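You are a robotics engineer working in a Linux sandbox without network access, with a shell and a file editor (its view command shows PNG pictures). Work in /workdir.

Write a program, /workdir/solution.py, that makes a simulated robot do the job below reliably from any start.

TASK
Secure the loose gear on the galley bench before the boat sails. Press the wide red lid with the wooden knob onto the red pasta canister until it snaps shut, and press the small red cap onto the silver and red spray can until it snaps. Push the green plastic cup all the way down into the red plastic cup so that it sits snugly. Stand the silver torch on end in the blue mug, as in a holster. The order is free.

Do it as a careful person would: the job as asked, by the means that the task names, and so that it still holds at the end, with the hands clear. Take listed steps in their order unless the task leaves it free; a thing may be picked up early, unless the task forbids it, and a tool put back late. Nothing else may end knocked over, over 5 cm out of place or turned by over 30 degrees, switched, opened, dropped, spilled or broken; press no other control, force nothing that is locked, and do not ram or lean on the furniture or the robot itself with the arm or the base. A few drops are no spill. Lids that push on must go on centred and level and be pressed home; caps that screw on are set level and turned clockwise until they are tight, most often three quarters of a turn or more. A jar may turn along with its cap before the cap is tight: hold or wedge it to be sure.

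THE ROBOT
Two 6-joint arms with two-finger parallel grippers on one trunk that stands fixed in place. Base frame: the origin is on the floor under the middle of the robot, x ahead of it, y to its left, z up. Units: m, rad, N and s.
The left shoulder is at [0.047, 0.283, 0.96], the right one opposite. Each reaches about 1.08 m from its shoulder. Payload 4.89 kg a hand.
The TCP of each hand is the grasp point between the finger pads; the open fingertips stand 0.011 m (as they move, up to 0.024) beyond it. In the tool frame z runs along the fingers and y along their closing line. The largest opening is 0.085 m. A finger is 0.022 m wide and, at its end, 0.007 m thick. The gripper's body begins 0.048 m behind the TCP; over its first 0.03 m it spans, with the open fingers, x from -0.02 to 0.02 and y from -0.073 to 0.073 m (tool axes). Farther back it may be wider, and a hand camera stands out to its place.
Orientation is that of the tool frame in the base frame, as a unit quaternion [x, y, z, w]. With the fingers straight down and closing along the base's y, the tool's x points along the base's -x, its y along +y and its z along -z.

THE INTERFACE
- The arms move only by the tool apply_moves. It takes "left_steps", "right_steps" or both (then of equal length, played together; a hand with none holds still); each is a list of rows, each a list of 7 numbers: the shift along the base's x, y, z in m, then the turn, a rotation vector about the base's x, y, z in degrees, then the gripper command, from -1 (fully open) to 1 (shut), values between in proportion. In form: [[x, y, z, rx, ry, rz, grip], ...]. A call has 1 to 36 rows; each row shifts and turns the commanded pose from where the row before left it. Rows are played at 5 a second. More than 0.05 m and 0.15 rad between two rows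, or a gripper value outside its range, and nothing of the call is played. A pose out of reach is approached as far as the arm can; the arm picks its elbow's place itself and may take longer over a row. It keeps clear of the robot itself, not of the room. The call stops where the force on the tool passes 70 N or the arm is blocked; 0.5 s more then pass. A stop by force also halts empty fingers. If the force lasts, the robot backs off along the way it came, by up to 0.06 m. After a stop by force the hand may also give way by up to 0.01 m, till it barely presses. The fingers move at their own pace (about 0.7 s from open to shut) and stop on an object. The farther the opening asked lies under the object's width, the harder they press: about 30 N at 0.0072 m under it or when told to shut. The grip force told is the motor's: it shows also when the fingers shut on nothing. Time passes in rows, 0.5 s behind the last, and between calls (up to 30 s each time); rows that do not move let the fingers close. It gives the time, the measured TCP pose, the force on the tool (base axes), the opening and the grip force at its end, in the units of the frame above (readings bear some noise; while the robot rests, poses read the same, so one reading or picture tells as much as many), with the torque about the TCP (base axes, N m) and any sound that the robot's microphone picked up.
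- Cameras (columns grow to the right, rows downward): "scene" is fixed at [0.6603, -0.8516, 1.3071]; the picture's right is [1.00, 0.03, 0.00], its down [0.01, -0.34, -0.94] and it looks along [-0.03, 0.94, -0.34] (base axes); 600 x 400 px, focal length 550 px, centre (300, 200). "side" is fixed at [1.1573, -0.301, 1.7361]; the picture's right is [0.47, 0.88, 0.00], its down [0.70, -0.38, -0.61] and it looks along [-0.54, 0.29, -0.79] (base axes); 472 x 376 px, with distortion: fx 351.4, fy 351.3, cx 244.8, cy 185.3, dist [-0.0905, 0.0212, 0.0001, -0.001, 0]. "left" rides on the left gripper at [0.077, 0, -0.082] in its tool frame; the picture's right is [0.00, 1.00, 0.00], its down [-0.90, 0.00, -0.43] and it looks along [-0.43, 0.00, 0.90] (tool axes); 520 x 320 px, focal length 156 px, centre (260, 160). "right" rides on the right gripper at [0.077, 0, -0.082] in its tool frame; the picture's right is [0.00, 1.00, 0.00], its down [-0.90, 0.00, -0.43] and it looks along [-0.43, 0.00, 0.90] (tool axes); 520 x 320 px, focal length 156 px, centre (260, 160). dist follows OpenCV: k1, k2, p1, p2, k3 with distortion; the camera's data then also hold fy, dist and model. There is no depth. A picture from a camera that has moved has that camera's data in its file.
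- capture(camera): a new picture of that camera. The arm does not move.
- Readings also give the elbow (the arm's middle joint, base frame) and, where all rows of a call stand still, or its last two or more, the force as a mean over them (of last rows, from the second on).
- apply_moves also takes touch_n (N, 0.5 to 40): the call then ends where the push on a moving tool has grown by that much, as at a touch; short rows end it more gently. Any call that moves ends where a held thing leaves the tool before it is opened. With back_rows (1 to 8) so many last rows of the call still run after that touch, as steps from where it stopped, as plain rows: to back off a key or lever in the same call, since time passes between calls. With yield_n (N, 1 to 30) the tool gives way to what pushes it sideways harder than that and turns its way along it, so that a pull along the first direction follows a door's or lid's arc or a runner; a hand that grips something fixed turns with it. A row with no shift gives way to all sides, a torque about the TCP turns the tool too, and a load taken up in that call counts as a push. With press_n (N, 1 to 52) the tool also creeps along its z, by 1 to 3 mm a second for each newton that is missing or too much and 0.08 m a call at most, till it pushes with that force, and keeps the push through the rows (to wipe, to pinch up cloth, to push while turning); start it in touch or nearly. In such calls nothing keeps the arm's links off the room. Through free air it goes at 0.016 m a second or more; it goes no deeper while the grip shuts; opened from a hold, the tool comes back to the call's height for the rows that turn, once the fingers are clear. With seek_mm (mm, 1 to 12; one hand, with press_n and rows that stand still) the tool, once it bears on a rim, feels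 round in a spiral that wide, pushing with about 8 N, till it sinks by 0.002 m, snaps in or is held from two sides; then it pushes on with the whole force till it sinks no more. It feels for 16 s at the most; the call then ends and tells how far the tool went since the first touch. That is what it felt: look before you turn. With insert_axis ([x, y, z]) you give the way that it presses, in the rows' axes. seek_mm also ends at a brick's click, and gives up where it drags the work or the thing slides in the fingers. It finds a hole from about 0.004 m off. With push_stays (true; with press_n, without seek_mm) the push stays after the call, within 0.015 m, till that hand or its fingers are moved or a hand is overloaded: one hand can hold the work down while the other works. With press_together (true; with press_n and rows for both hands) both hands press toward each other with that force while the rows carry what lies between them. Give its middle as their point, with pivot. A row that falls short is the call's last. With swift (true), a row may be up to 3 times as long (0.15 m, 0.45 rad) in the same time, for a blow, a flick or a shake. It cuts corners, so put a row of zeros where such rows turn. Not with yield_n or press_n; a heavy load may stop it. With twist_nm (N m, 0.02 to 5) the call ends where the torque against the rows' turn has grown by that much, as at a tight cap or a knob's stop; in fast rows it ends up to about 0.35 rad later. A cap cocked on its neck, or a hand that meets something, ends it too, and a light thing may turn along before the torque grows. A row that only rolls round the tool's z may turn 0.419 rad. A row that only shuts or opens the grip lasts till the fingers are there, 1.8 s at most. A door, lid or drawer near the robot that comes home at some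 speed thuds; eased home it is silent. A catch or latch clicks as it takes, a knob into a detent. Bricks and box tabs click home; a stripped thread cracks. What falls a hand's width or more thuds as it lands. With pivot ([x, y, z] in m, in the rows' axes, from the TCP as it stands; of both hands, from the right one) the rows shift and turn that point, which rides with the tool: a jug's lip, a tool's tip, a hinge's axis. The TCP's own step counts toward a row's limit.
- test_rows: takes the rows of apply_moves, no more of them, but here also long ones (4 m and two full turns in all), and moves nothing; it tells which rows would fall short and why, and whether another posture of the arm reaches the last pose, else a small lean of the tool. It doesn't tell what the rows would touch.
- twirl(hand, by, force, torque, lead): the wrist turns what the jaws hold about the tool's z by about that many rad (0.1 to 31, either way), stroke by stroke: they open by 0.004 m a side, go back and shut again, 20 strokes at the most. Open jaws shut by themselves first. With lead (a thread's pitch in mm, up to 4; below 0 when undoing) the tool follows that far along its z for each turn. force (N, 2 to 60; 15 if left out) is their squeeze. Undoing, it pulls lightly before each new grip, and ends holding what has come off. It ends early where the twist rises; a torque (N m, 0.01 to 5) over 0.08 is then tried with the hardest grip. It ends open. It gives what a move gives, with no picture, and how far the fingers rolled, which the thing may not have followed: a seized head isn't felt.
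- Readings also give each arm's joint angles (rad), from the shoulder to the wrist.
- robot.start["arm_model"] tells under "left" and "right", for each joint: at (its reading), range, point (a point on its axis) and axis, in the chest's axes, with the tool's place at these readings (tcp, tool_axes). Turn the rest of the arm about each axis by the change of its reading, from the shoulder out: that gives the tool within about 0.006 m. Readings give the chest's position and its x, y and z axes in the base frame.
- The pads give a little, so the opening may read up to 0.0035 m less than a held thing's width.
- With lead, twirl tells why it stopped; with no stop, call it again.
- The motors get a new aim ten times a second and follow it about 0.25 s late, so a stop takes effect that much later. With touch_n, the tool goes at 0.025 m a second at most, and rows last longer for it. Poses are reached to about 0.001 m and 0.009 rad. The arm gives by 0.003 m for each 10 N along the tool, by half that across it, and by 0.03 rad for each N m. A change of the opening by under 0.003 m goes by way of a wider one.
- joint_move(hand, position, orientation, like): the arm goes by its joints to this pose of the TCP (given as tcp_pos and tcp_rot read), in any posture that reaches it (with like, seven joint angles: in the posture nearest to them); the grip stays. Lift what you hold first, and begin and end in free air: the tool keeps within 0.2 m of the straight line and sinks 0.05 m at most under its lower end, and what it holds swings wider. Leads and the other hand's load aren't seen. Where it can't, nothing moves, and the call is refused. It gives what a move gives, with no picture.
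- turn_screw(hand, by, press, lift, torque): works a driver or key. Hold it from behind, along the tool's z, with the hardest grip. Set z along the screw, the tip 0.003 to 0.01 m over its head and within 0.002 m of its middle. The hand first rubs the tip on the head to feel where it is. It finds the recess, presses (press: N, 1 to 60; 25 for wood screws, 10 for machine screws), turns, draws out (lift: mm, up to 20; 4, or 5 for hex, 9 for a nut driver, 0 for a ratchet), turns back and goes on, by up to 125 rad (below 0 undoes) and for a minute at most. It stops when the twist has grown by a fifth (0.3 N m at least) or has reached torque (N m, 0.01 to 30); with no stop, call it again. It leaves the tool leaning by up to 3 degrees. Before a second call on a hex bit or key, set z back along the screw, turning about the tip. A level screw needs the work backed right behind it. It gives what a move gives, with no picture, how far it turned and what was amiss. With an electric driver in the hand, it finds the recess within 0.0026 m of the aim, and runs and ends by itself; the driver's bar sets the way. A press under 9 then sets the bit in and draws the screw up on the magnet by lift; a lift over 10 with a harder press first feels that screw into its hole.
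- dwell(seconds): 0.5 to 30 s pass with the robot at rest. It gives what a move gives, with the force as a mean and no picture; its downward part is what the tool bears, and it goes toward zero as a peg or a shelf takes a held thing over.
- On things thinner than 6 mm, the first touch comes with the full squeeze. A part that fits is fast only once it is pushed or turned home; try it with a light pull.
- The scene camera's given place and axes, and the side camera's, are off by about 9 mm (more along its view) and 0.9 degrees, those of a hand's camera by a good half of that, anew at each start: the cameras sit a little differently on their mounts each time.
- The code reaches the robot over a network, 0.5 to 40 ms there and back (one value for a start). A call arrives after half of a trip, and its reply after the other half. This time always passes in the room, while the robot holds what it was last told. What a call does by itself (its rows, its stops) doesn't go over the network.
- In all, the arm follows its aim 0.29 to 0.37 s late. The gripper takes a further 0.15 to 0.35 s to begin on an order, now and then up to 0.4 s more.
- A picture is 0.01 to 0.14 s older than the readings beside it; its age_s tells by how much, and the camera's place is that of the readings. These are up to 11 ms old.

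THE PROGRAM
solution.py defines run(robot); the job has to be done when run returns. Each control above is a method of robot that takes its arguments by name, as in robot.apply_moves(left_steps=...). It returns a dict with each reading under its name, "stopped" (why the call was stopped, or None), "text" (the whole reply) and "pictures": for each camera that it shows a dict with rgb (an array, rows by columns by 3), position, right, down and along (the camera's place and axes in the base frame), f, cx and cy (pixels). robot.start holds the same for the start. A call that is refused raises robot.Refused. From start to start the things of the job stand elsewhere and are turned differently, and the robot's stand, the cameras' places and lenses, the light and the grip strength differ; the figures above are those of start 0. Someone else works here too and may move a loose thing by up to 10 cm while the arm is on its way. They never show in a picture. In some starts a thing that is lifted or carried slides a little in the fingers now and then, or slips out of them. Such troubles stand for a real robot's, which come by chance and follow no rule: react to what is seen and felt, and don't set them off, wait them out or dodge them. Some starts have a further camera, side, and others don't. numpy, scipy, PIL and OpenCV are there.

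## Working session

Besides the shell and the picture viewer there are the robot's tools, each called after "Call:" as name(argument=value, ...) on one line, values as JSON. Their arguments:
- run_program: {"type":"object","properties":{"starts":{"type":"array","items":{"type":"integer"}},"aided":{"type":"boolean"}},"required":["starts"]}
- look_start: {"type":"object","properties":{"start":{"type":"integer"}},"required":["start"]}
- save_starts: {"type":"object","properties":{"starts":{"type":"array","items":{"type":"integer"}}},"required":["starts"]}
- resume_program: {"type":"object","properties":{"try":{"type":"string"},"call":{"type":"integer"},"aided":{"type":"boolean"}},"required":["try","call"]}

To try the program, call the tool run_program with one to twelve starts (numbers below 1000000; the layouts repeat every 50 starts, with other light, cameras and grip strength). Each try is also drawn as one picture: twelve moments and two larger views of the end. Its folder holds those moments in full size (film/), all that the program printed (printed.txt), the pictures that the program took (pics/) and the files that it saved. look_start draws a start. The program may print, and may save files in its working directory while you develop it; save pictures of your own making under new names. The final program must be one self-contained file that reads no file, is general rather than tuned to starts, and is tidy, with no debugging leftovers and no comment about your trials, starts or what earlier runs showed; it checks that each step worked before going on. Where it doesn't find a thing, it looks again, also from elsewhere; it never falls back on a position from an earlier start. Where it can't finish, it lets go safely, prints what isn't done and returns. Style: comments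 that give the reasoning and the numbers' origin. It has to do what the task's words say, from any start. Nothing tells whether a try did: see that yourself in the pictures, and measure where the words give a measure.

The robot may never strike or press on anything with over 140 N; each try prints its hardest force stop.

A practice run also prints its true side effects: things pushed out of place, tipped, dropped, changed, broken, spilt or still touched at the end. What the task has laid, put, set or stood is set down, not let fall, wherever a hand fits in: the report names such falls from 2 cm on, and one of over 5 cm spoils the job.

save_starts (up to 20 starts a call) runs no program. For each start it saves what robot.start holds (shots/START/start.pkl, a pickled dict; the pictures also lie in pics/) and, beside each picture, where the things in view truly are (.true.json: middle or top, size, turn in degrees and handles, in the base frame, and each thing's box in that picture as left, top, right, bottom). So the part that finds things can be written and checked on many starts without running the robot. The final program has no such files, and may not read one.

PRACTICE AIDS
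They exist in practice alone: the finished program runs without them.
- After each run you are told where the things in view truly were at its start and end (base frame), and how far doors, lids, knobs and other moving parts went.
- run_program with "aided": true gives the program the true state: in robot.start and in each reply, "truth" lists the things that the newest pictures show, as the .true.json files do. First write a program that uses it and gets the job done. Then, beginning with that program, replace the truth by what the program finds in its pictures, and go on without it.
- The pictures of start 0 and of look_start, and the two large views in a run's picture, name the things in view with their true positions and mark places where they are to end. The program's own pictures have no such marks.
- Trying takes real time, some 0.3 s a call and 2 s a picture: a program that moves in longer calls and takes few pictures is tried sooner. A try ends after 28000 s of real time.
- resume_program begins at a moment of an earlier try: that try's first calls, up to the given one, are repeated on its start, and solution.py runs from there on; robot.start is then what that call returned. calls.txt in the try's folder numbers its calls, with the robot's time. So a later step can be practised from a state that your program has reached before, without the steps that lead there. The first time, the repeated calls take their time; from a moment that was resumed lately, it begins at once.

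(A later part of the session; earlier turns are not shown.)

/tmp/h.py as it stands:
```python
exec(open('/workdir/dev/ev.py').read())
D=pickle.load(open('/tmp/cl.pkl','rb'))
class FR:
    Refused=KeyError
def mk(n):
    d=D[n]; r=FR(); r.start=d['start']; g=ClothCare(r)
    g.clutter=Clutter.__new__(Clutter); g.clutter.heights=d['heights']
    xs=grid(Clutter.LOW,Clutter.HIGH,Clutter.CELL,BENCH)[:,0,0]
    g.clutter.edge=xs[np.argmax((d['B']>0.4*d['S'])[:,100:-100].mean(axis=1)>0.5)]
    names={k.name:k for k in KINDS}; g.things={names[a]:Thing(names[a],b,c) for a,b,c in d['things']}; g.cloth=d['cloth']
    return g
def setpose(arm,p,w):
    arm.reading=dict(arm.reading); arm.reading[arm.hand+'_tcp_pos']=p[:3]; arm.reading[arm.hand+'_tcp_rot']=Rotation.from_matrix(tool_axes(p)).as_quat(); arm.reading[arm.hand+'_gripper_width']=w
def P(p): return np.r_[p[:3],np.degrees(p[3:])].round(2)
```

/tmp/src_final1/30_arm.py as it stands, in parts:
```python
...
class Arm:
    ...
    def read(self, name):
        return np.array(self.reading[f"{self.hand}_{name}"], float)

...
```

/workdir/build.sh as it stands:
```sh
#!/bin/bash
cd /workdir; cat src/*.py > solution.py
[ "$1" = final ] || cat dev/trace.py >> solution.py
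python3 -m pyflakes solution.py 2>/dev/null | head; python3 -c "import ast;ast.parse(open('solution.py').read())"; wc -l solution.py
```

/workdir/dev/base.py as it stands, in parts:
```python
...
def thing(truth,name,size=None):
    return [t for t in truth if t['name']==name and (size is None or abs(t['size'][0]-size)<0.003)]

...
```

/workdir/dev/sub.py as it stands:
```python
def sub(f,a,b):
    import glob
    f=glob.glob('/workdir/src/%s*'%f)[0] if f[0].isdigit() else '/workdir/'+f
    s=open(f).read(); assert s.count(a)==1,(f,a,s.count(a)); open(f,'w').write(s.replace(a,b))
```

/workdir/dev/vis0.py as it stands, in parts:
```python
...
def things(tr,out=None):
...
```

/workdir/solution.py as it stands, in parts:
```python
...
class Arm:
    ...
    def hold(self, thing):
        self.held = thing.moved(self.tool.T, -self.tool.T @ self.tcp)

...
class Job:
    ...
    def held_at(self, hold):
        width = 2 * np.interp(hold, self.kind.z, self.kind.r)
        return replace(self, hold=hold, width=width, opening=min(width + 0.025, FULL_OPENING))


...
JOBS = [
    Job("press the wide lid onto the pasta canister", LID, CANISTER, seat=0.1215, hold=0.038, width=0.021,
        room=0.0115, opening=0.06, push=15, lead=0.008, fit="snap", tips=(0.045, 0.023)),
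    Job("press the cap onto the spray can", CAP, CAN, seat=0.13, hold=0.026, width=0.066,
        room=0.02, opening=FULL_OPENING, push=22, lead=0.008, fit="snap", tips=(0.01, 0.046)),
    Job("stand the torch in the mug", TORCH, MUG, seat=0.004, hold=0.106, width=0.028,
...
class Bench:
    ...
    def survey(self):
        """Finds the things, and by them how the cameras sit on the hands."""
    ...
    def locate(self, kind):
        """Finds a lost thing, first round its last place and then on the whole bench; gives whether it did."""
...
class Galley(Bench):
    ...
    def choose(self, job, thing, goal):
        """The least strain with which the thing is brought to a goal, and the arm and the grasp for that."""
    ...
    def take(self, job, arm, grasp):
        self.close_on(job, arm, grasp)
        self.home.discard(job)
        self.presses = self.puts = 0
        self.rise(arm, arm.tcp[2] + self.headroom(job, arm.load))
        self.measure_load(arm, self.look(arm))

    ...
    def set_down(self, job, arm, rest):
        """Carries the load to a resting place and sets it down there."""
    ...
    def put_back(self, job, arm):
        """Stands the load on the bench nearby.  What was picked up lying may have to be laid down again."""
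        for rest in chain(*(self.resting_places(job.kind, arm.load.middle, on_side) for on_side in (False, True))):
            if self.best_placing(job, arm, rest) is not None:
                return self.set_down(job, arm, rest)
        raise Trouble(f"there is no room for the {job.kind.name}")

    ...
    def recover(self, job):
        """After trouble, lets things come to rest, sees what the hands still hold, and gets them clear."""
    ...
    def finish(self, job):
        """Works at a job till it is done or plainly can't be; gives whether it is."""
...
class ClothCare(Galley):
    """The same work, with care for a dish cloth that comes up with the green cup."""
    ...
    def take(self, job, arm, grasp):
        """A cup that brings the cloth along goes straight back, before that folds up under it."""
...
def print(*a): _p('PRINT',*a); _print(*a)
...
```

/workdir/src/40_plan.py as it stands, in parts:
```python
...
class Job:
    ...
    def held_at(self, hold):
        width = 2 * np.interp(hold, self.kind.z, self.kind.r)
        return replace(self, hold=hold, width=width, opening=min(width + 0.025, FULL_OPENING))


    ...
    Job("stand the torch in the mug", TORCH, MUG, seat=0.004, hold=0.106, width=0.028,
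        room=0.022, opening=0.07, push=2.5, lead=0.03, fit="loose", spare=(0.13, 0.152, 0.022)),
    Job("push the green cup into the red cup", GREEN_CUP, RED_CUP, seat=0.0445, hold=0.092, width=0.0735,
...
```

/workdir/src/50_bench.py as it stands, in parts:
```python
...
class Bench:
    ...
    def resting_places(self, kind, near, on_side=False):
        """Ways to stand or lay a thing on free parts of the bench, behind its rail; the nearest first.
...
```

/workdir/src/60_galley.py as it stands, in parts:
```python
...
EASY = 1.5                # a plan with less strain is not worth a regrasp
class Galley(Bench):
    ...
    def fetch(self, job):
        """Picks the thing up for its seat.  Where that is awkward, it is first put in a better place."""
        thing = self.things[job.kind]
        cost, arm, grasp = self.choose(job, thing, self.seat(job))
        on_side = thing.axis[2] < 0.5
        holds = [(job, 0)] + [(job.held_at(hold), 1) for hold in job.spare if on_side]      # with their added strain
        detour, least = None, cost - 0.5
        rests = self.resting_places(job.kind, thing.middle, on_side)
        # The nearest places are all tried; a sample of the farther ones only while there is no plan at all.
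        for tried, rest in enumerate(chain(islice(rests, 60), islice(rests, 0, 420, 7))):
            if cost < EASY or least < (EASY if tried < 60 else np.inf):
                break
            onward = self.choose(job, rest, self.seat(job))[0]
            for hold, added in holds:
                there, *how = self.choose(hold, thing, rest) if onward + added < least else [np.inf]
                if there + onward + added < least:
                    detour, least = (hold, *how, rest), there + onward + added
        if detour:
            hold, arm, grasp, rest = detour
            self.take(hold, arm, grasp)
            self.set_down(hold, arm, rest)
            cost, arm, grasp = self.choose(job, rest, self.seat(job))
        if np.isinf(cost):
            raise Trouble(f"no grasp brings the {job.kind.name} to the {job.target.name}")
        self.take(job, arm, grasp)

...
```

```bash
cd /workdir; python3 - <<'E'
exec(open('/workdir/dev/sub.py').read())
sub('60','''        rests = self.resting_places(job.kind, thing.middle, on_side)
        # The nearest places are all tried; a sample of the farther ones only while there is no plan at all.
        for tried, rest in enumerate(chain(islice(rests, 60), islice(rests, 0, 420, 7))):
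            if cost < EASY or least < (EASY if tried < 60 else np.inf):
                break
''','''        for rest in islice(self.resting_places(job.kind, thing.middle, on_side), 60):
            if cost < EASY or least < EASY:
                break
''')
sub('40','width + 0.025','width + 0.014')
sub('40','spare=(0.13, 0.152, 0.022)','spare=(0.132, 0.154, 0.02)')
E
./build.sh
export OMP_NUM_THREADS=1; timeout 150 python3 -u /tmp/t5.py 0 > /tmp/a.txt & timeout 150 python3 -u /tmp/t5.py 1 > /tmp/b.txt; wait; cat /tmp/a.txt /tmp/b.txt; cat dev/shim.py
```

```text
1869 solution.py
247 torch True 5s ['take 0.020 l [-2. 22.]', 'down side', 'take 0.106 l [150. -45.]']
1007 torch True 6s ['take 0.154 r [ 94. -45.]', 'down side', 'take 0.106 r [-120.  -45.]']
1007 torch False 11s ['no grasp brings the to', 'no grasp brings the to']
1007 torch True 9s ['take 0.020 r [-33.  22.]', 'down side', 'take 0.106 l [ 30. -30.]']
245 green cup False 7s ['no grasp brings the gr', 'no grasp brings the gr']
292 green cup True 6s ['take 0.020 l [125. -22.]', 'down side', 'take 0.092 l [-90. -30.]']
247 green cup True 5s ['take 0.020 l [205. -45.]', 'down side', 'take 0.092 l [-90. -22.]']

# ======== experiment ========
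np.set_printoptions(precision=3,suppress=True,linewidth=200)
class Shim:
    def __init__(s,robot):
        s.r=robot; s.Refused=robot.Refused; s.start=dict(robot.dwell(seconds=0.5)); s.start['pictures']={h:robot.capture(camera=h)['pictures'][h] for h in HANDS}
    def __getattr__(s,n): return getattr(s.r,n)
IMS=[]; CL=[None]
def shot(robot,cam,tag,crop=(slice(0,260),slice(90,430))):
    r=robot.capture(camera=cam); im=r['pictures'][cam]['rgb'][crop][:,:,::-1].copy(); im=cv2.resize(im,(340,260))
    cv2.putText(im,tag,(3,15),0,.5,(0,0,255),2); IMS.append(im)
    L=IMS+[im*0]*(-len(IMS)%4); cv2.imwrite('m.png',np.vstack([np.hstack(L[i:i+4]) for i in range(0,len(L),4)])); return r.get('truth')
def balls_of(arm,poses,opening):
    b=np.vstack([HAND_BALLS,finger_balls(opening)]); _,w=posture(arm.hand,poses)
    c=np.concatenate([w,poses[:,None,:3]+b[:,:3]@tool_axes(poses).transpose(0,2,1)],axis=1)
    return c,np.append([WRIST_RADIUS]*w.shape[1],b[:,3])
def pin_pose(R,L,spot,things,op=0.0):
    poses=np.array([(*spot,BENCH,y,l) for y,l in product(YAWS,LEANS)]); T=tool_axes(poses)
    poses[:,:3]-=finger_reach(op)*T[...,2]+0.011*np.sign(poses[:,4:].round(3))*T[...,0]
    cost=0
    for lift in (0,.05):
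        P=raised(poses,lift); cost=cost+strain(R.hand,P,op,things,CL[0])
        c,r=balls_of(R,P,op)
        for up in (0,.05):
            c2,r2=balls_of(L,raised(L.pose,up)[None],L.opening)
            gap=(np.linalg.norm(c[:,:,None]-c2[0],axis=-1)-r[:,None]-r2).min(axis=(1,2))
            cost=cost+np.where(gap>.005,3*ramp(gap,.05,0)**2,np.inf)
    cost+=.5*poses[:,4]**2
    i=cost.argmin(); return poses[i],cost[i]
def std(k,x,y): return Thing(k,np.array([x,y,BENCH]),UP)
def do_pin(R,p,force=15):
    R.set_opening(0); back=-tool_axes(p)[:,2]; q=p.copy(); q[:3]+=back*.12+[0,0,.02]; q2=q.copy(); q2[2]=1.17; q2[:2]+=back[:2]*.1
    R.move(np.array([0.5,-0.35,1.22,*p[3:]]),q2,q,raised(p,0.02))
    print('pin',R.push(0.04,3,0.002),R.tcp-p[:3])
    R.send([[0,0,-force*.0006/4,0,0,0]]*4+[[0]*6]*4); print(R.read('wrist_force'),R.tcp-p[:3])
def scene(green,red,canister,can,mug):
    return [std(GREEN_CUP,*green),std(RED_CUP,*red),std(CANISTER,*canister),Thing(LID,np.array([*canister,.9815]),UP),std(CAN,*can),Thing(CAP,np.array([*can,.99]),UP),std(MUG,*mug)]
S124=scene((.866,.2),(.72,-.046),(.733,-.22),(.541,.155),(.55,-.206))
S144=scene((.916,.229),(.761,-.053),(.79,-.22),(.563,.201),(.562,-.186))
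S107=scene((.907,.169),(.701,-.112),(.813,-.264),(.552,.18),(.525,-.232))
def best_pin(R,L,things,d,ways):
    best=None
    for w in ways:
        spot=(things[0].foot+d*level(np.radians(w)))[:2]
        p,c=pin_pose(R,L,spot,things)
        if best is None or c<best[1]: best=p,c,w
    print('best',best); return best[0]
def do_pin(R,p,things,force=15):
    R.set_opening(0); back=-tool_axes(p)[:,2]; q=raised(p,.05)
    corners=route('right',R.pose,q,lambda P:strain("right",P,0.0,things,CL[0])); print(np.array(corners))
    R.move(*corners); R.move(raised(p,0.025),guard=4)
    print('pin',R.push(0.04,3,0.002),R.tcp-p[:3])
    R.send([[0,0,-force*.0006/4,0,0,0]]*4+[[0]*6]*4); print(R.read('wrist_force'),R.tcp-p[:3])
def clutter_of(s):
    import pickle; C=Clutter.__new__(Clutter); C.heights=pickle.load(open('/workdir/dev/clutter.pkl','rb'))[str(s)]; return C
def regrasp(L,cup,yaw,lean):
    L.set_opening(.085); L.move(raised(L.pose,.06)); g=np.array([*cup.at(.088),np.radians(yaw),np.radians(lean)])
    L.move(raised(g,.06)); L.move(g,guard=4); L.set_opening(0); L.hold(cup); print('grasp',L.opening,L.read('grasp_force'))
def pose_for(L,foot,tilt,yaw,lean0):
    p=np.array([0,0,0,np.radians(yaw),np.radians(lean0+tilt)]); p[:3]=foot-tool_axes(p)@L.held.foot; return p
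def low_grasp(L,S,cup,ways,h=.028):
    poses=np.array([(*cup.at(h),np.radians(y),l) for y in ways for l in LEANS])
    c=sum(strain(L.hand,raised(poses,u),.085,S,CL[0],handled=[cup]) for u in (0,.04))
    i=c.argsort()[:4]; print([(np.degrees(poses[k,3:]).round(),round(c[k],2)) for k in i]); return poses[i[0]]
S222=scene((.84,.209),(.73,-.13),(.778,-.293),(.505,.248),(.498,-.24))
def cloth(T): return [t['centre'] for t in T or [] if t['name']=='dish cloth'],[(t['centre'],t['tilt']) for t in T or [] if t['name']=='plastic cup'][:1]
class _H:
    def __init__(s,h): s.hand=h
def pin_for(Lposes,spot,things):
    poses=np.array([(*spot,BENCH,y,l) for y,l in product(YAWS,LEANS)]); T=tool_axes(poses)
    poses[:,:3]-=finger_reach(0)*T[...,2]+0.011*np.sign(poses[:,4:].round(3))*T[...,0]
    cost=sum(strain('right',raised(poses,u),0,things,CL[0]) for u in (0,.05))
    c,r=balls_of(_H('right'),poses,0); c2,r2=balls_of(_H('left'),Lposes,.073)
    for cc in c2:
        gap=(np.linalg.norm(c[:,:,None]-cc,axis=-1)-r[:,None]-r2).min(axis=(1,2)); cost=cost+np.where(gap>.003,ramp(gap,.05,0)**2,np.inf)
    cost+=.3*poses[:,4]**2; i=cost.argmin(); return poses[i],cost[i]
def laid_pose(cup,g,tilt,way,s,h=.031):
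    held=in_tool(cup,g); p=g.copy(); p[4]+=np.radians(tilt); p[:3]=cup.foot+[0,0,h*abs(np.sin(np.radians(tilt)))+.003]+s*level(np.radians(way))-tool_axes(p)@held.foot; return p
def peel(robot,L,R,below=.035,lyaw=-120,pics=3,top=.16,gap=.004):
    p=L.pose; q=np.array([.62,.1,1.33,np.radians(lyaw),p[4]])
    L.move(raised(p,.22),q)
    foot=q[:3]-.092*UP; u=level(np.radians(60))
    def rp(d,h): return np.array([*(foot-d*u+h*UP),np.radians(60),np.radians(90)])
    def both(tag,cam='left'):
        T=shot(robot,cam,tag,(slice(20,320),slice(90,430))); c,g=cloth(T)
        print(tag,'cloth',c and (np.array(c[0])-foot),'cup',g and (np.array(g[0][0])-foot,g[0][1]))
    R.set_opening(.085); R.move(np.array([.5,-.25,1.3,np.radians(60),np.radians(45)]),rp(.14,-below)); both('before','right')
    R.move(rp(.005,-below),guard=8); R.set_opening(0); both('shut','right'); print(R.opening)
    way=[(.03,-below),(.045,-below+.008),(.055,-.015)]+[(.0287+.08*min(h,.1)+gap+.024,h) for h in np.arange(0,top,.0125)]
    for k,(d,h) in enumerate(way):
        st=R.follow(np.vstack([between(R.pose,rp(d,h),[.34,.67,1]),rp(d,h),rp(d,h)])); F=R.read('wrist_force')
        print('%3d %3d  out %.1f up %.1f  w %.4f %.4f L %s'%(d*1000,h*1000,F@u,-F[2],R.opening,R.reading['left_gripper_width'],((np.array(R.reading['left_tcp_pos'])-q[:3])*1000).round()),st or '')
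        if k%pics==pics-1: both('%d'%(h*1000))
        if np.linalg.norm(F)>35: break
    R.follow(R.path([rp(.18,h)]),touch_n=10); print(R.read('wrist_force')); both('end'); both('end','right')
    return rp
def rows_of(arm,poses):
    places=np.vstack([arm.tcp,poses[:,:3]]); tools=Rotation.from_matrix(np.concatenate([arm.tool[None],tool_axes(poses)]))
    return [[*map(float,r),arm.grip] for r in np.c_[np.diff(places,axis=0),(tools[1:]*tools[:-1].inv()).as_rotvec(degrees=True)]]
class Peel:
    def __init__(s,robot,lyaw=-120,below=.063,z=1.33):
        s.robot=robot=Shim(robot); s.L,s.R=L,R=Arm(robot,'left'),Arm(robot,'right'); L.grip=1.0
        p=L.pose; s.q=q=np.array([.62,.1,z,np.radians(lyaw),p[4]])
        L.move(raised(p,.22),q); s.foot=q[:3]-.092*UP; s.u=level(np.radians(60))
        R.set_opening(.085); R.move(np.array([.5,-.25,1.3,np.radians(60),np.radians(45)]),s.rp(.14,-below))
        R.move(s.rp(-.005,-below),guard=8); R.set_opening(0); print('pinch',R.opening)
        s.cmd=np.array([-.005,-below,lyaw]); s.L.reading=R.reading
    def rp(s,d,h): return np.array([*(s.foot-d*s.u+h*UP),np.radians(60),np.radians(90)])
    def lp(s,y): return np.array([*s.q[:3],np.radians(y),s.q[4]])
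    def go(s,d,h,y=None,n=None):
        # commanded increments, so that a standing load is kept
        new=np.array([d,h,s.cmd[2] if y is None else y]); dl=new-s.cmd
        n=n or int(max(np.hypot(*dl[:2])/.006,abs(dl[2])/7,2))+1
        r=[[*map(float,(-dl[0]*s.u+dl[1]*UP)/n),0,0,0,1.]]*n+[[0]*6+[1.]]*2
        l=[[0,0,0,0,0,float(dl[2]/n),1.]]*n+[[0]*6+[1.]]*2
        s.L.reading=s.R.reading=rd=s.robot.apply_moves(left_steps=l,right_steps=r); s.cmd=new
        F=s.R.read('wrist_force'); s.F=F; o=s.R.tcp-s.foot
        print('d %3d h %3d yaw %4d | is %3d %3d | out %4.1f up %4.1f side %4.1f | w %.4f %.4f L %s'%(d*1000,h*1000,new[2],-o@s.u*1000,o[2]*1000,F@s.u,-F[2],F@np.cross(UP,s.u),s.R.opening,s.L.opening,((s.L.tcp-s.q[:3])*1000).round()),rd['stopped'] or '')
        return np.linalg.norm(F)
    def pic(s,tag,cam='left'):
        T=shot(s.robot,cam,tag,(slice(20,320),slice(90,430))); c,g=cloth(T)
        print('   ',tag,'cloth',c and (np.array(c[0])-s.foot),'cup',g and (np.array(g[0][0])-s.foot,g[0][1]))
D=np.radians
class Peel2:
    def __init__(s,robot,hold=.035,deep=.014,P=(.55,0,1.22),lean=0):
        s.robot=robot=Shim(robot); s.L,s.R=L,R=Arm(robot,'left'),Arm(robot,'right'); L.grip=1.0
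        s.P=P=np.array(P); foot=P-hold*UP; p=L.pose; s.a=a=level(D(45)); s.b=level(D(-45)); s.hold=hold
        L.move(raised(p,.22),np.array([*(foot+.092*UP),D(-45),p[4]]))
        def rp(d): return np.array([*(P+d*a),D(45),D(90)])
        R.set_opening(.085); R.move(np.array([.42,-.3,1.25,D(45),D(45)]),rp(-.09)); s.pic('near','right')
        print(R.follow(R.path([rp(deep)]),touch_n=2.5),(R.tcp-P)@a); R.set_opening(0); print('side grasp',R.opening)
        L.set_opening(.085); L.move(raised(L.pose,.04),np.array([.42,.28,1.28,D(-45),D(45)])); s.pic('taken','right')
        R.move(np.array([*P,D(45),D(lean)])); s.pic('level','right')
        s.foot=P-hold*a+deep*UP
    def lp(s,along,down,back=0): return np.array([*(s.foot+along*s.a-down*UP-back*s.b),D(-45),D(90)])
    def pinch(s,along,down,back=0):
        L=s.L; L.move(s.lp(along,down,.14)); s.pic('before','left'); L.move(s.lp(along,down,back),guard=8); L.set_opening(0); print('pinch',L.opening); s.cmd=np.array([along,down])
    def go(s,along,down):
        new=np.array([along,down]); dl=new-s.cmd; n=int(max(np.hypot(*dl)/.005,1))+1
        st=s.L.send([[*((dl[0]*s.a-dl[1]*UP)/n),0,0,0]]*n+[[0]*6]*2); s.cmd=new; s.R.reading=s.L.reading
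        F=s.L.read('wrist_force'); o=s.L.tcp-s.foot
        print('al %3d dn %3d | is %3d %3d | along %4.1f down %4.1f side %4.1f | w %.4f %.4f R %s'%(along*1000,down*1000,o@s.a*1000,-o[2]*1000,-F@s.a,F[2],F@s.b,s.L.opening,s.R.opening,((s.R.tcp-s.P)*1000).round()),st or '')
        return np.linalg.norm(F)
    def pic(s,tag,cam='right'):
        T=shot(s.robot,cam,tag,(slice(20,320),slice(90,430))); c,g=cloth(T)
        print('   ',tag,'cloth',c and (np.array(c[0])-s.P),'cup',g and (np.array(g[0][0])-s.P,g[0][1]))
class Peel3:
    def __init__(s,robot):
        s.robot=robot=Shim(robot); s.L,s.R=Arm(robot,'left'),Arm(robot,'right'); s.R.grip=1.0
        s.a,s.b,s.foot=level(D(45)),level(D(-45)),PEELING.copy(); s.lean=75
    def lp(s,along,down,ahead=0): return np.array([*(s.foot+along*s.a-down*UP+ahead*s.b),D(-45),D(s.lean)])
    def pinch(s,along,down,ahead=0):
        L=s.L; p=s.lp(along,down,ahead); L.move(way_in(p)[1]); L.move(p,guard=8); L.set_opening(0); print('pinch',along,down,ahead,'w',L.opening)
    def out(s):
        L=s.L; L.set_opening(.085); L.move(way_in(L.pose)[1])
    def go(s,along,down,ahead=0,guard=6):
        st=s.L.follow(s.L.path([s.lp(along,down,ahead)]),touch_n=guard); s.R.reading=s.L.reading
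        F=s.L.read('wrist_force'); o=s.L.tcp-s.foot
        print(' to %3d %3d | is %3d %3d | along %4.1f down %4.1f side %4.1f | w %.4f %.4f'%(along*1000,down*1000,o@s.a*1000,-o[2]*1000,-F@s.a,F[2],F@s.b,s.L.opening,s.R.opening),(st or '')[30:60])
        return st
    def pic(s,tag,cam='right'):
        T=shot(s.robot,cam,tag,(slice(20,320),slice(90,430))); c,g=cloth(T); M=np.array([s.a,-UP,s.b])
        print('   ',tag,'cloth',c and (M@(np.array(c[0])-s.foot)*1000).round(),'cup',g and ((M@(np.array(g[0][0])-s.foot)*1000).round(),g[0][1]))
class Peel4(Peel3):
    """from the moment when the left hand holds the cup upright at MEETING"""
    def __init__(s,robot,h=.035,back=0.001,most=.04):
        super().__init__(robot); L,R=s.L,s.R; L.grip=1.0; R.set_opening(.085)
        P=MEETING+h*UP
        def rp(d): return np.array([*(P+d*s.a),D(45),D(90)])
        R.move(*way_in(rp(0.012))); st=R.follow(R.path([rp(most)]),touch_n=2); d=(R.tcp-P)@s.a; print('touch',bool(st),'%.4f'%d); s.pic('in')
        if st: R.move(rp(d-back))
        R.set_opening(0); d=(R.tcp-P)@s.a; print('deep %.4f'%d,'w',R.opening,'f',R.read('grasp_force'),R.read('wrist_force')); s.pic('shut')
        L.set_opening(.085); L.reading=R.robot.dwell(seconds=.5); L.move(*way_in(L.pose)[::-1]); R.reading=L.reading; print('w',R.opening)
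        R.move(np.array([*(s.foot+h*s.a-d*UP),D(45),0])); s.pic('level')
        L.move(*way_in(s.lp(0,.12))); s.pic('level','left')
class Peel5(Peel4):
    def pic(s,tag,cam='right'):
        T=shot(s.robot,cam,tag,(slice(40,190),slice(160,360))); c,g=cloth(T); M=np.array([s.a,-UP,s.b])
        print('   ',tag,'cloth',c and (M@(np.array(c[0])-s.foot)*1000).round(),'cup',g and ((M@(np.array(g[0][0])-s.foot)*1000).round(),g[0][1]))
    def report(s,tag,st):
        s.R.reading=s.L.reading; F=s.L.read('wrist_force'); o=s.L.tcp-s.foot
        print(' %s | is %3d %3d %3d | along %4.1f down %4.1f side %4.1f | w %.4f %.4f'%(tag,o@s.a*1000,-o[2]*1000,o@s.b*1000,-F@s.a,F[2],F@s.b,s.L.opening,s.R.opening),(st or '')[30:70])
    def tug(s,ang,force,amp=.012,n=4,step=.006):
        way=np.cos(D(ang))*s.a-np.sin(D(ang))*UP; k=max(int(amp/step),1)
        rows=([[*(-step*s.b),0,0,0]]*(2*k)+[[*(step*s.b),0,0,0]]*(2*k))*n if amp else [[0]*6]*(4*k*n)
        st=s.L.send(rows[:36],press_n=force,insert_axis=[float(v) for v in way]); s.report('tug %d %g'%(ang,force),st)
class Peel6(Peel5):
    def strip(s,gap,top=.052,bottom=.11,along=-.008,ahead=.005):
        L=s.L; p=s.lp(along,top,ahead); L.move(way_in(p)[1]); L.move(p,guard=8); L.set_opening(gap); print('strip w',L.opening,'f',L.read('grasp_force')); s.pic('light')
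        for d in np.arange(top+.015,bottom+.01,.015): st=s.go(0,d,ahead,6)
        print('f',L.read('grasp_force')); s.pic('stripped')
    def arc(s,force,angles=(90,70,50,30),ahead=0):
        L=s.L; v=s.foot+.004*s.a-.026*UP
        for a0,a1 in zip(angles,angles[1:]):
            o=L.tcp-v; r=np.hypot(o@s.a,o[2]); w=lambda a: np.cos(D(a))*s.a-np.sin(D(a))*UP
            a0=np.degrees(np.arctan2(-o[2],o@s.a)); n=10
            d=r*(w(a1)-w(a0))/n
            st=L.send([[*d,0,0,0]]*n,press_n=force,insert_axis=[float(x) for x in w((a0+a1)/2)]); s.report('arc %d r %d'%(a1,r*1000),st); s.pic('arc %d'%a1)
def cup_true(robot,cam):
    T=robot.capture(camera=cam).get('truth'); c,g=cloth(T); return g
class Inside:
    """from the moment when the left hand has lifted the cup 25 mm"""
    def __init__(s,robot,xy,yaw=0,lean=0,heights=(.085,)):
        s.robot=robot=Shim(robot); s.L,s.R=L,R=Arm(robot,'left'),Arm(robot,'right'); L.grip=1.0
        L.push(.04,2.5,.002); L.set_opening(.085); L.move(raised(L.pose,.06))
        g=cup_true(robot,'left'); print(g); foot=np.array(g[0][0])-.05*UP
        def at(h): return np.array([*(foot+h*UP),D(yaw),D(lean)])
        L.set_opening(.015); L.move(at(.15))
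        for h in heights:
            st=L.follow(L.path([at(h)]),touch_n=3); L.set_opening(.085); print('h %.4f'%(L.tcp-foot)[2],'w',L.opening,'f',L.read('grasp_force'),L.read('wrist_force'),st or '',cup_true(robot,'left'))
            shot(robot,'left','%d'%(h*1000),(slice(100,320),slice(120,400)))
            if h!=heights[-1]: L.set_opening(.015)
        s.h=(L.tcp-foot)[2]
    def lift(s,P=(.6,.15,1.33),yaw=-120):
        L=s.L; L.move(raised(L.pose,.2),np.array([*P,D(yaw),0])); s.foot=np.array(P)-s.h*UP; s.u=level(D(yaw+180)); s.yaw=yaw+180; s.v=np.cross(UP,s.u); s.pic('lifted')
    def rp(s,out,up): return np.array([*(s.foot-out*s.u+up*UP),D(s.yaw),D(90)])
    def pinch(s,below,out=-.005):
        R=s.R; R.set_opening(.085); R.move(np.array([.5,-.25,1.25,D(s.yaw),D(45)]),s.rp(.14,-below)); s.pic('before','right')
        R.move(s.rp(out,-below),guard=8); R.set_opening(0); print('pinch',R.opening)
    def go(s,out,up,guard=6):
        st=s.R.follow(s.R.path([s.rp(out,up)]),touch_n=guard); s.L.reading=s.R.reading; F=s.R.read('wrist_force'); o=s.R.tcp-s.foot
        print(' to %3d %3d | is %3d %3d | out %4.1f up %4.1f side %4.1f | w %.4f %.4f'%(out*1000,up*1000,-o@s.u*1000,o[2]*1000,F@s.u,-F[2],F@s.v,s.R.opening,s.L.opening),(st or '')[30:60]); return st
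    def pic(s,tag,cam='left'):
        T=shot(s.robot,cam,tag,(slice(20,320),slice(90,430))); c,g=cloth(T); M=np.array([-s.u,UP,s.v])
        print('   ',tag,'cloth',c and (M@(np.array(c[0])-s.foot)*1000).round(),'cup',g and ((M@(np.array(g[0][0])-s.foot)*1000).round(),g[0][1]))
class Wall(Inside):
    def __init__(s,robot,yaw=0,side=1,h=.05,back=.002,lean=0):
        s.robot=robot=Shim(robot); s.L,s.R=L,R=Arm(robot,'left'),Arm(robot,'right'); L.grip=1.0; s.side=side
        L.push(.04,2.5,.002); L.set_opening(.085); L.move(raised(L.pose,.06))
        g=cup_true(robot,'left'); foot=np.array(g[0][0])-.05*UP; y=level(D(yaw+90))
        def at(h): return np.array([*(foot+h*UP-side*.033*y),D(yaw),D(lean)])
        L.set_opening(.016); L.move(at(.135))
        st=L.follow(L.path([at(h)]),touch_n=3); print('touch',bool(st),(L.tcp-foot)[2])
        shot(robot,'left','in',(slice(60,320),slice(90,430)))
        if st: L.move(raised(L.pose,back))
        L.set_opening(0); print('h %.4f'%(L.tcp-foot)[2],'w',L.opening,'f',L.read('grasp_force'),L.read('wrist_force'),cup_true(robot,'left'))
        shot(robot,'left','shut',(slice(60,320),slice(90,430)))
        s.h=(L.tcp-foot)[2]
    def lift(s,P=(.6,.15,1.33),yaw=-120,pyaw=60):
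        L=s.L; L.move(raised(L.pose,.08),np.array([.78,.22,1.14,0,0]),np.array([.68,.2,1.25,0,0]),np.array([*P,D(yaw),0])); s.foot=np.array(P)-s.h*UP+s.side*.029*level(D(yaw+90)); s.u=level(D(pyaw)); s.yaw=pyaw; s.v=np.cross(UP,s.u); s.pic('lifted')
class Wall2(Wall):
    def rel(s,tag):
        g=cup_true(s.robot,'left'); print(tag,'cup in tool',((np.array(g[0][0])-s.L.tcp)@s.L.tool*1000).round(),g[0][1],'tcp',s.L.tcp,s.L.opening); return np.array(g[0][0])
    def lift(s,P=(.6,.15,1.33),yaw=-120,pyaw=60):
        L=s.L; s.rel('held')
        for q in (raised(L.pose,.02),raised(L.pose,.08),np.array([.78,.22,1.14,0,0]),np.array([.68,.2,1.25,0,0]),np.array([*P,D(yaw),0])):
            L.move(q); c=s.rel('')
        s.foot=c-.05*UP; s.u=level(D(pyaw)); s.yaw=pyaw; s.v=np.cross(UP,s.u); s.pic('lifted')
    def step(s,out,up):
        R=s.R; d=s.rp(out,up)[:3]-s.cmd; s.cmd=s.cmd+d; n=int(np.linalg.norm(d)/.005)+1
        st=R.send(([[*(d/n),0,0,0]]*n+[[0]*6]*2)[:36]); s.L.reading=R.reading; F=R.read('wrist_force'); o=R.tcp-s.foot
        print(' to %3d %3d | is %3d %3d | out %4.1f up %4.1f side %4.1f | w %.4f %.4f'%(out*1000,up*1000,-o@s.u*1000,o[2]*1000,F@s.u,-F[2],F@s.v,R.opening,s.L.opening),(st or '')[30:60]); return np.linalg.norm(F)
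```

```bash
cd /workdir; ./build.sh; cat >> solution.py <<'E'
def _run(robot):
    g=ClothCare(robot); g.survey()
    def move(job,hold,pred):
        for k in range(3):
            try:
                if k: g.recover(job)
                if g.holder: g.put_back(job,g.holder); return
                g.locate(job.kind); th=g.things[job.kind]
                rests=[r for r in islice(g.resting_places(job.kind,th.middle+[0.05,-0.08,0],True),50) if pred(r)]
                c,arm,gr,rest=min(((*g.choose(hold,th,r),r) for r in rests),key=lambda o:o[0]); print('forced',job.kind.name,hold.hold,'%.2f'%c)
                g.take(hold,arm,gr); g.set_down(hold,arm,rest); return
            except Trouble as e: print('T',e)
    j=JOBS[2]
    for h in (0.02,0.154): move(j,j.held_at(h),lambda r:True)
    print(g.finish(j))
    j=JOBS[3]
    move(j,j,lambda r:not r.upright); move(j,j.held_at(0.02),lambda r:not r.upright)
    print(g.finish(j))
E
```

```text
1869 solution.py
```

Call:
run_program(starts=[348,353], aided=true)

```text
start 348: the program ran to its end; ended at 392 s after 177 calls; force stops 0; side effects: none; picture: runs/080_start348/film.png
truly, at the start (base frame, m): canister middle [0.77, -0.18, 0.927], turned -109.0 degrees; penetrating oil can middle [0.55, 0.2, 0.941], turned -92.0 degrees; plastic cup middle [0.806, 0.18, 0.911], turned -54.0 degrees; spare beaker top [0.786, -0.046, 0.864], turned -156.0 degrees; torch middle [0.606, 0.035, 0.882], turned -125.0 degrees; mug blue top [0.55, -0.167, 0.864], turned 92.0 degrees; lid middle [0.66, 0.33, 0.883], turned -90.0 degrees; enamel mug middle [0.55, -0.152, 0.9], turned 92.0 degrees; plastic cup middle [0.786, -0.046, 0.91], turned -156.0 degrees
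truly, at the end (base frame, m): canister middle [0.77, -0.18, 0.927], turned -109.0 degrees; penetrating oil can middle [0.55, 0.2, 0.941], turned -92.0 degrees; plastic cup middle [0.789, -0.048, 0.954], turned -88.0 degrees; spare beaker top [0.789, -0.048, 0.864], turned -159.0 degrees; torch middle [0.548, -0.168, 0.946], turned -21.0 degrees; mug blue top [0.55, -0.167, 0.864], turned 92.0 degrees; plastic cup middle [0.789, -0.048, 0.91], turned -159.0 degrees; cereal bowl middle [0.95, -0.11, 0.894], turned -90.0 degrees; enamel mug middle [0.55, -0.152, 0.9], turned 92.0 degrees; teaspoon middle [1.045, -0.1, 0.867], turned -85.0 degrees; lid middle [0.64, -0.41, 0.882], turned -90.0 degrees; dish cloth middle [0.89, 0.181, 0.862]; funnel middle [1.065, -0.28, 0.922], turned -90.0 degrees; lid middle [1.19, -0.185, 1.07], turned -90.0 degrees; kitchen scale middle [0.89, -0.495, 0.869], turned -90.0 degrees
truly, parts that move: top drawer unit drawer slides from 0 (shut) to 475 (open) mm: 0 at the start, 0 to 0 on the way, 0 at the end; spray bottle trigger turns from 0 (shut) to 20 (open) degrees: -0 at the start, -0 to -0 on the way, -0 at the end; kitchen scale tare button slides from 0 (shut) to 2 (open) mm: -0 at the start, -0 to -0 on the way, -0 at the end
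forced torch 0.02 0.35
forced torch 0.154 3.22
T the torch can't be set down there
True
forced green cup 0.092 0.37
forced green cup 0.02 0.01
True

start 353: the program ran to its end; ended at 825 s after 343 calls; force stops 0; side effects: none; picture: runs/080_start353/film.png
truly, at the start (base frame, m): canister middle [0.834, -0.16, 0.927], turned -169.0 degrees; penetrating oil can middle [0.61, 0.397, 0.941], turned 4.0 degrees; plastic cup middle [0.873, 0.219, 0.911], turned 19.0 degrees; spare beaker top [0.813, -0.027, 0.864], turned -96.0 degrees; torch middle [0.655, 0.15, 0.882], turned -10.0 degrees; mug blue top [0.667, -0.189, 0.864], turned 31.0 degrees; enamel mug middle [0.68, -0.182, 0.9], turned 31.0 degrees; lid middle [0.71, 0.38, 0.883], turned -90.0 degrees
truly, at the end (base frame, m): canister middle [0.834, -0.16, 0.927], turned -169.0 degrees; penetrating oil can middle [0.61, 0.397, 0.941], turned 4.0 degrees; plastic cup middle [0.851, 0.187, 0.911], turned 57.0 degrees; spare beaker top [0.813, -0.027, 0.864], turned -96.0 degrees; torch middle [0.663, -0.196, 0.946], turned 79.0 degrees; mug blue top [0.667, -0.189, 0.864], turned 31.0 degrees; dish cloth middle [0.94, 0.231, 0.862]; lid middle [0.71, 0.38, 0.883], turned -90.0 degrees; plastic cup middle [0.813, -0.027, 0.91], turned -96.0 degrees; dish brush middle [0.835, 0.52, 0.88], turned -88.0 degrees; cereal bowl middle [1.0, -0.06, 0.894], turned -90.0 degrees; side plate middle [1.187, 0.24, 0.87], turned -90.0 degrees
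truly, parts that move: top drawer unit drawer slides from 0 (shut) to 475 (open) mm: 0 at the start, 0 to 0 on the way, 0 at the end; spray bottle trigger turns from 0 (shut) to 20 (open) degrees: -0 at the start, -0 to -0 on the way, -0 at the end; kitchen scale tare button slides from 0 (shut) to 2 (open) mm: -0 at the start, -0 to -0 on the way, -0 at the end
forced torch 0.02 0.00
forced torch 0.154 0.02
True
forced green cup 0.092 0.34
forced green cup 0.02 0.01
T the dish cloth has caught on the green cup
T the left hand lost its hold
forced green cup 0.02 0.00
T the green cup needs another grasp
Beginning again: the green cup is not where it was.
Beginning again: the green cup needs another grasp.
Beginning again: the green cup is not where it was.
Beginning again: the left arm was stopped: stopped in row 2 (left hand): the force on the tool changed by as much as was asked; the commanded pose now lies on the row's line, as far along as the tool got.
Beginning again: the left arm was stopped: stopped in row 2 (left hand): the force on the tool changed by as much as was asked; the commanded pose now lies on the row's line, as far along as the tool got.
Beginning again: the left arm was stopped: stopped in row 2 (left hand): the force on the tool changed by as much as was asked; the commanded pose now lies on the row's line, as far along as the tool got.
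Beginning again: the green cup is not where it was.
Beginning again: the green cup is not where it was.
Beginning again: the left arm was stopped: stopped in row 3 (left hand): the force on the tool changed by as much as was asked; the commanded pose now lies on the row's line, as far along as the tool got.
Beginning again: the left arm was stopped: stopped in row 3 (left hand): the force on the tool changed by as much as was asked; the commanded pose now lies on the row's line, as far along as the tool got.
False
```

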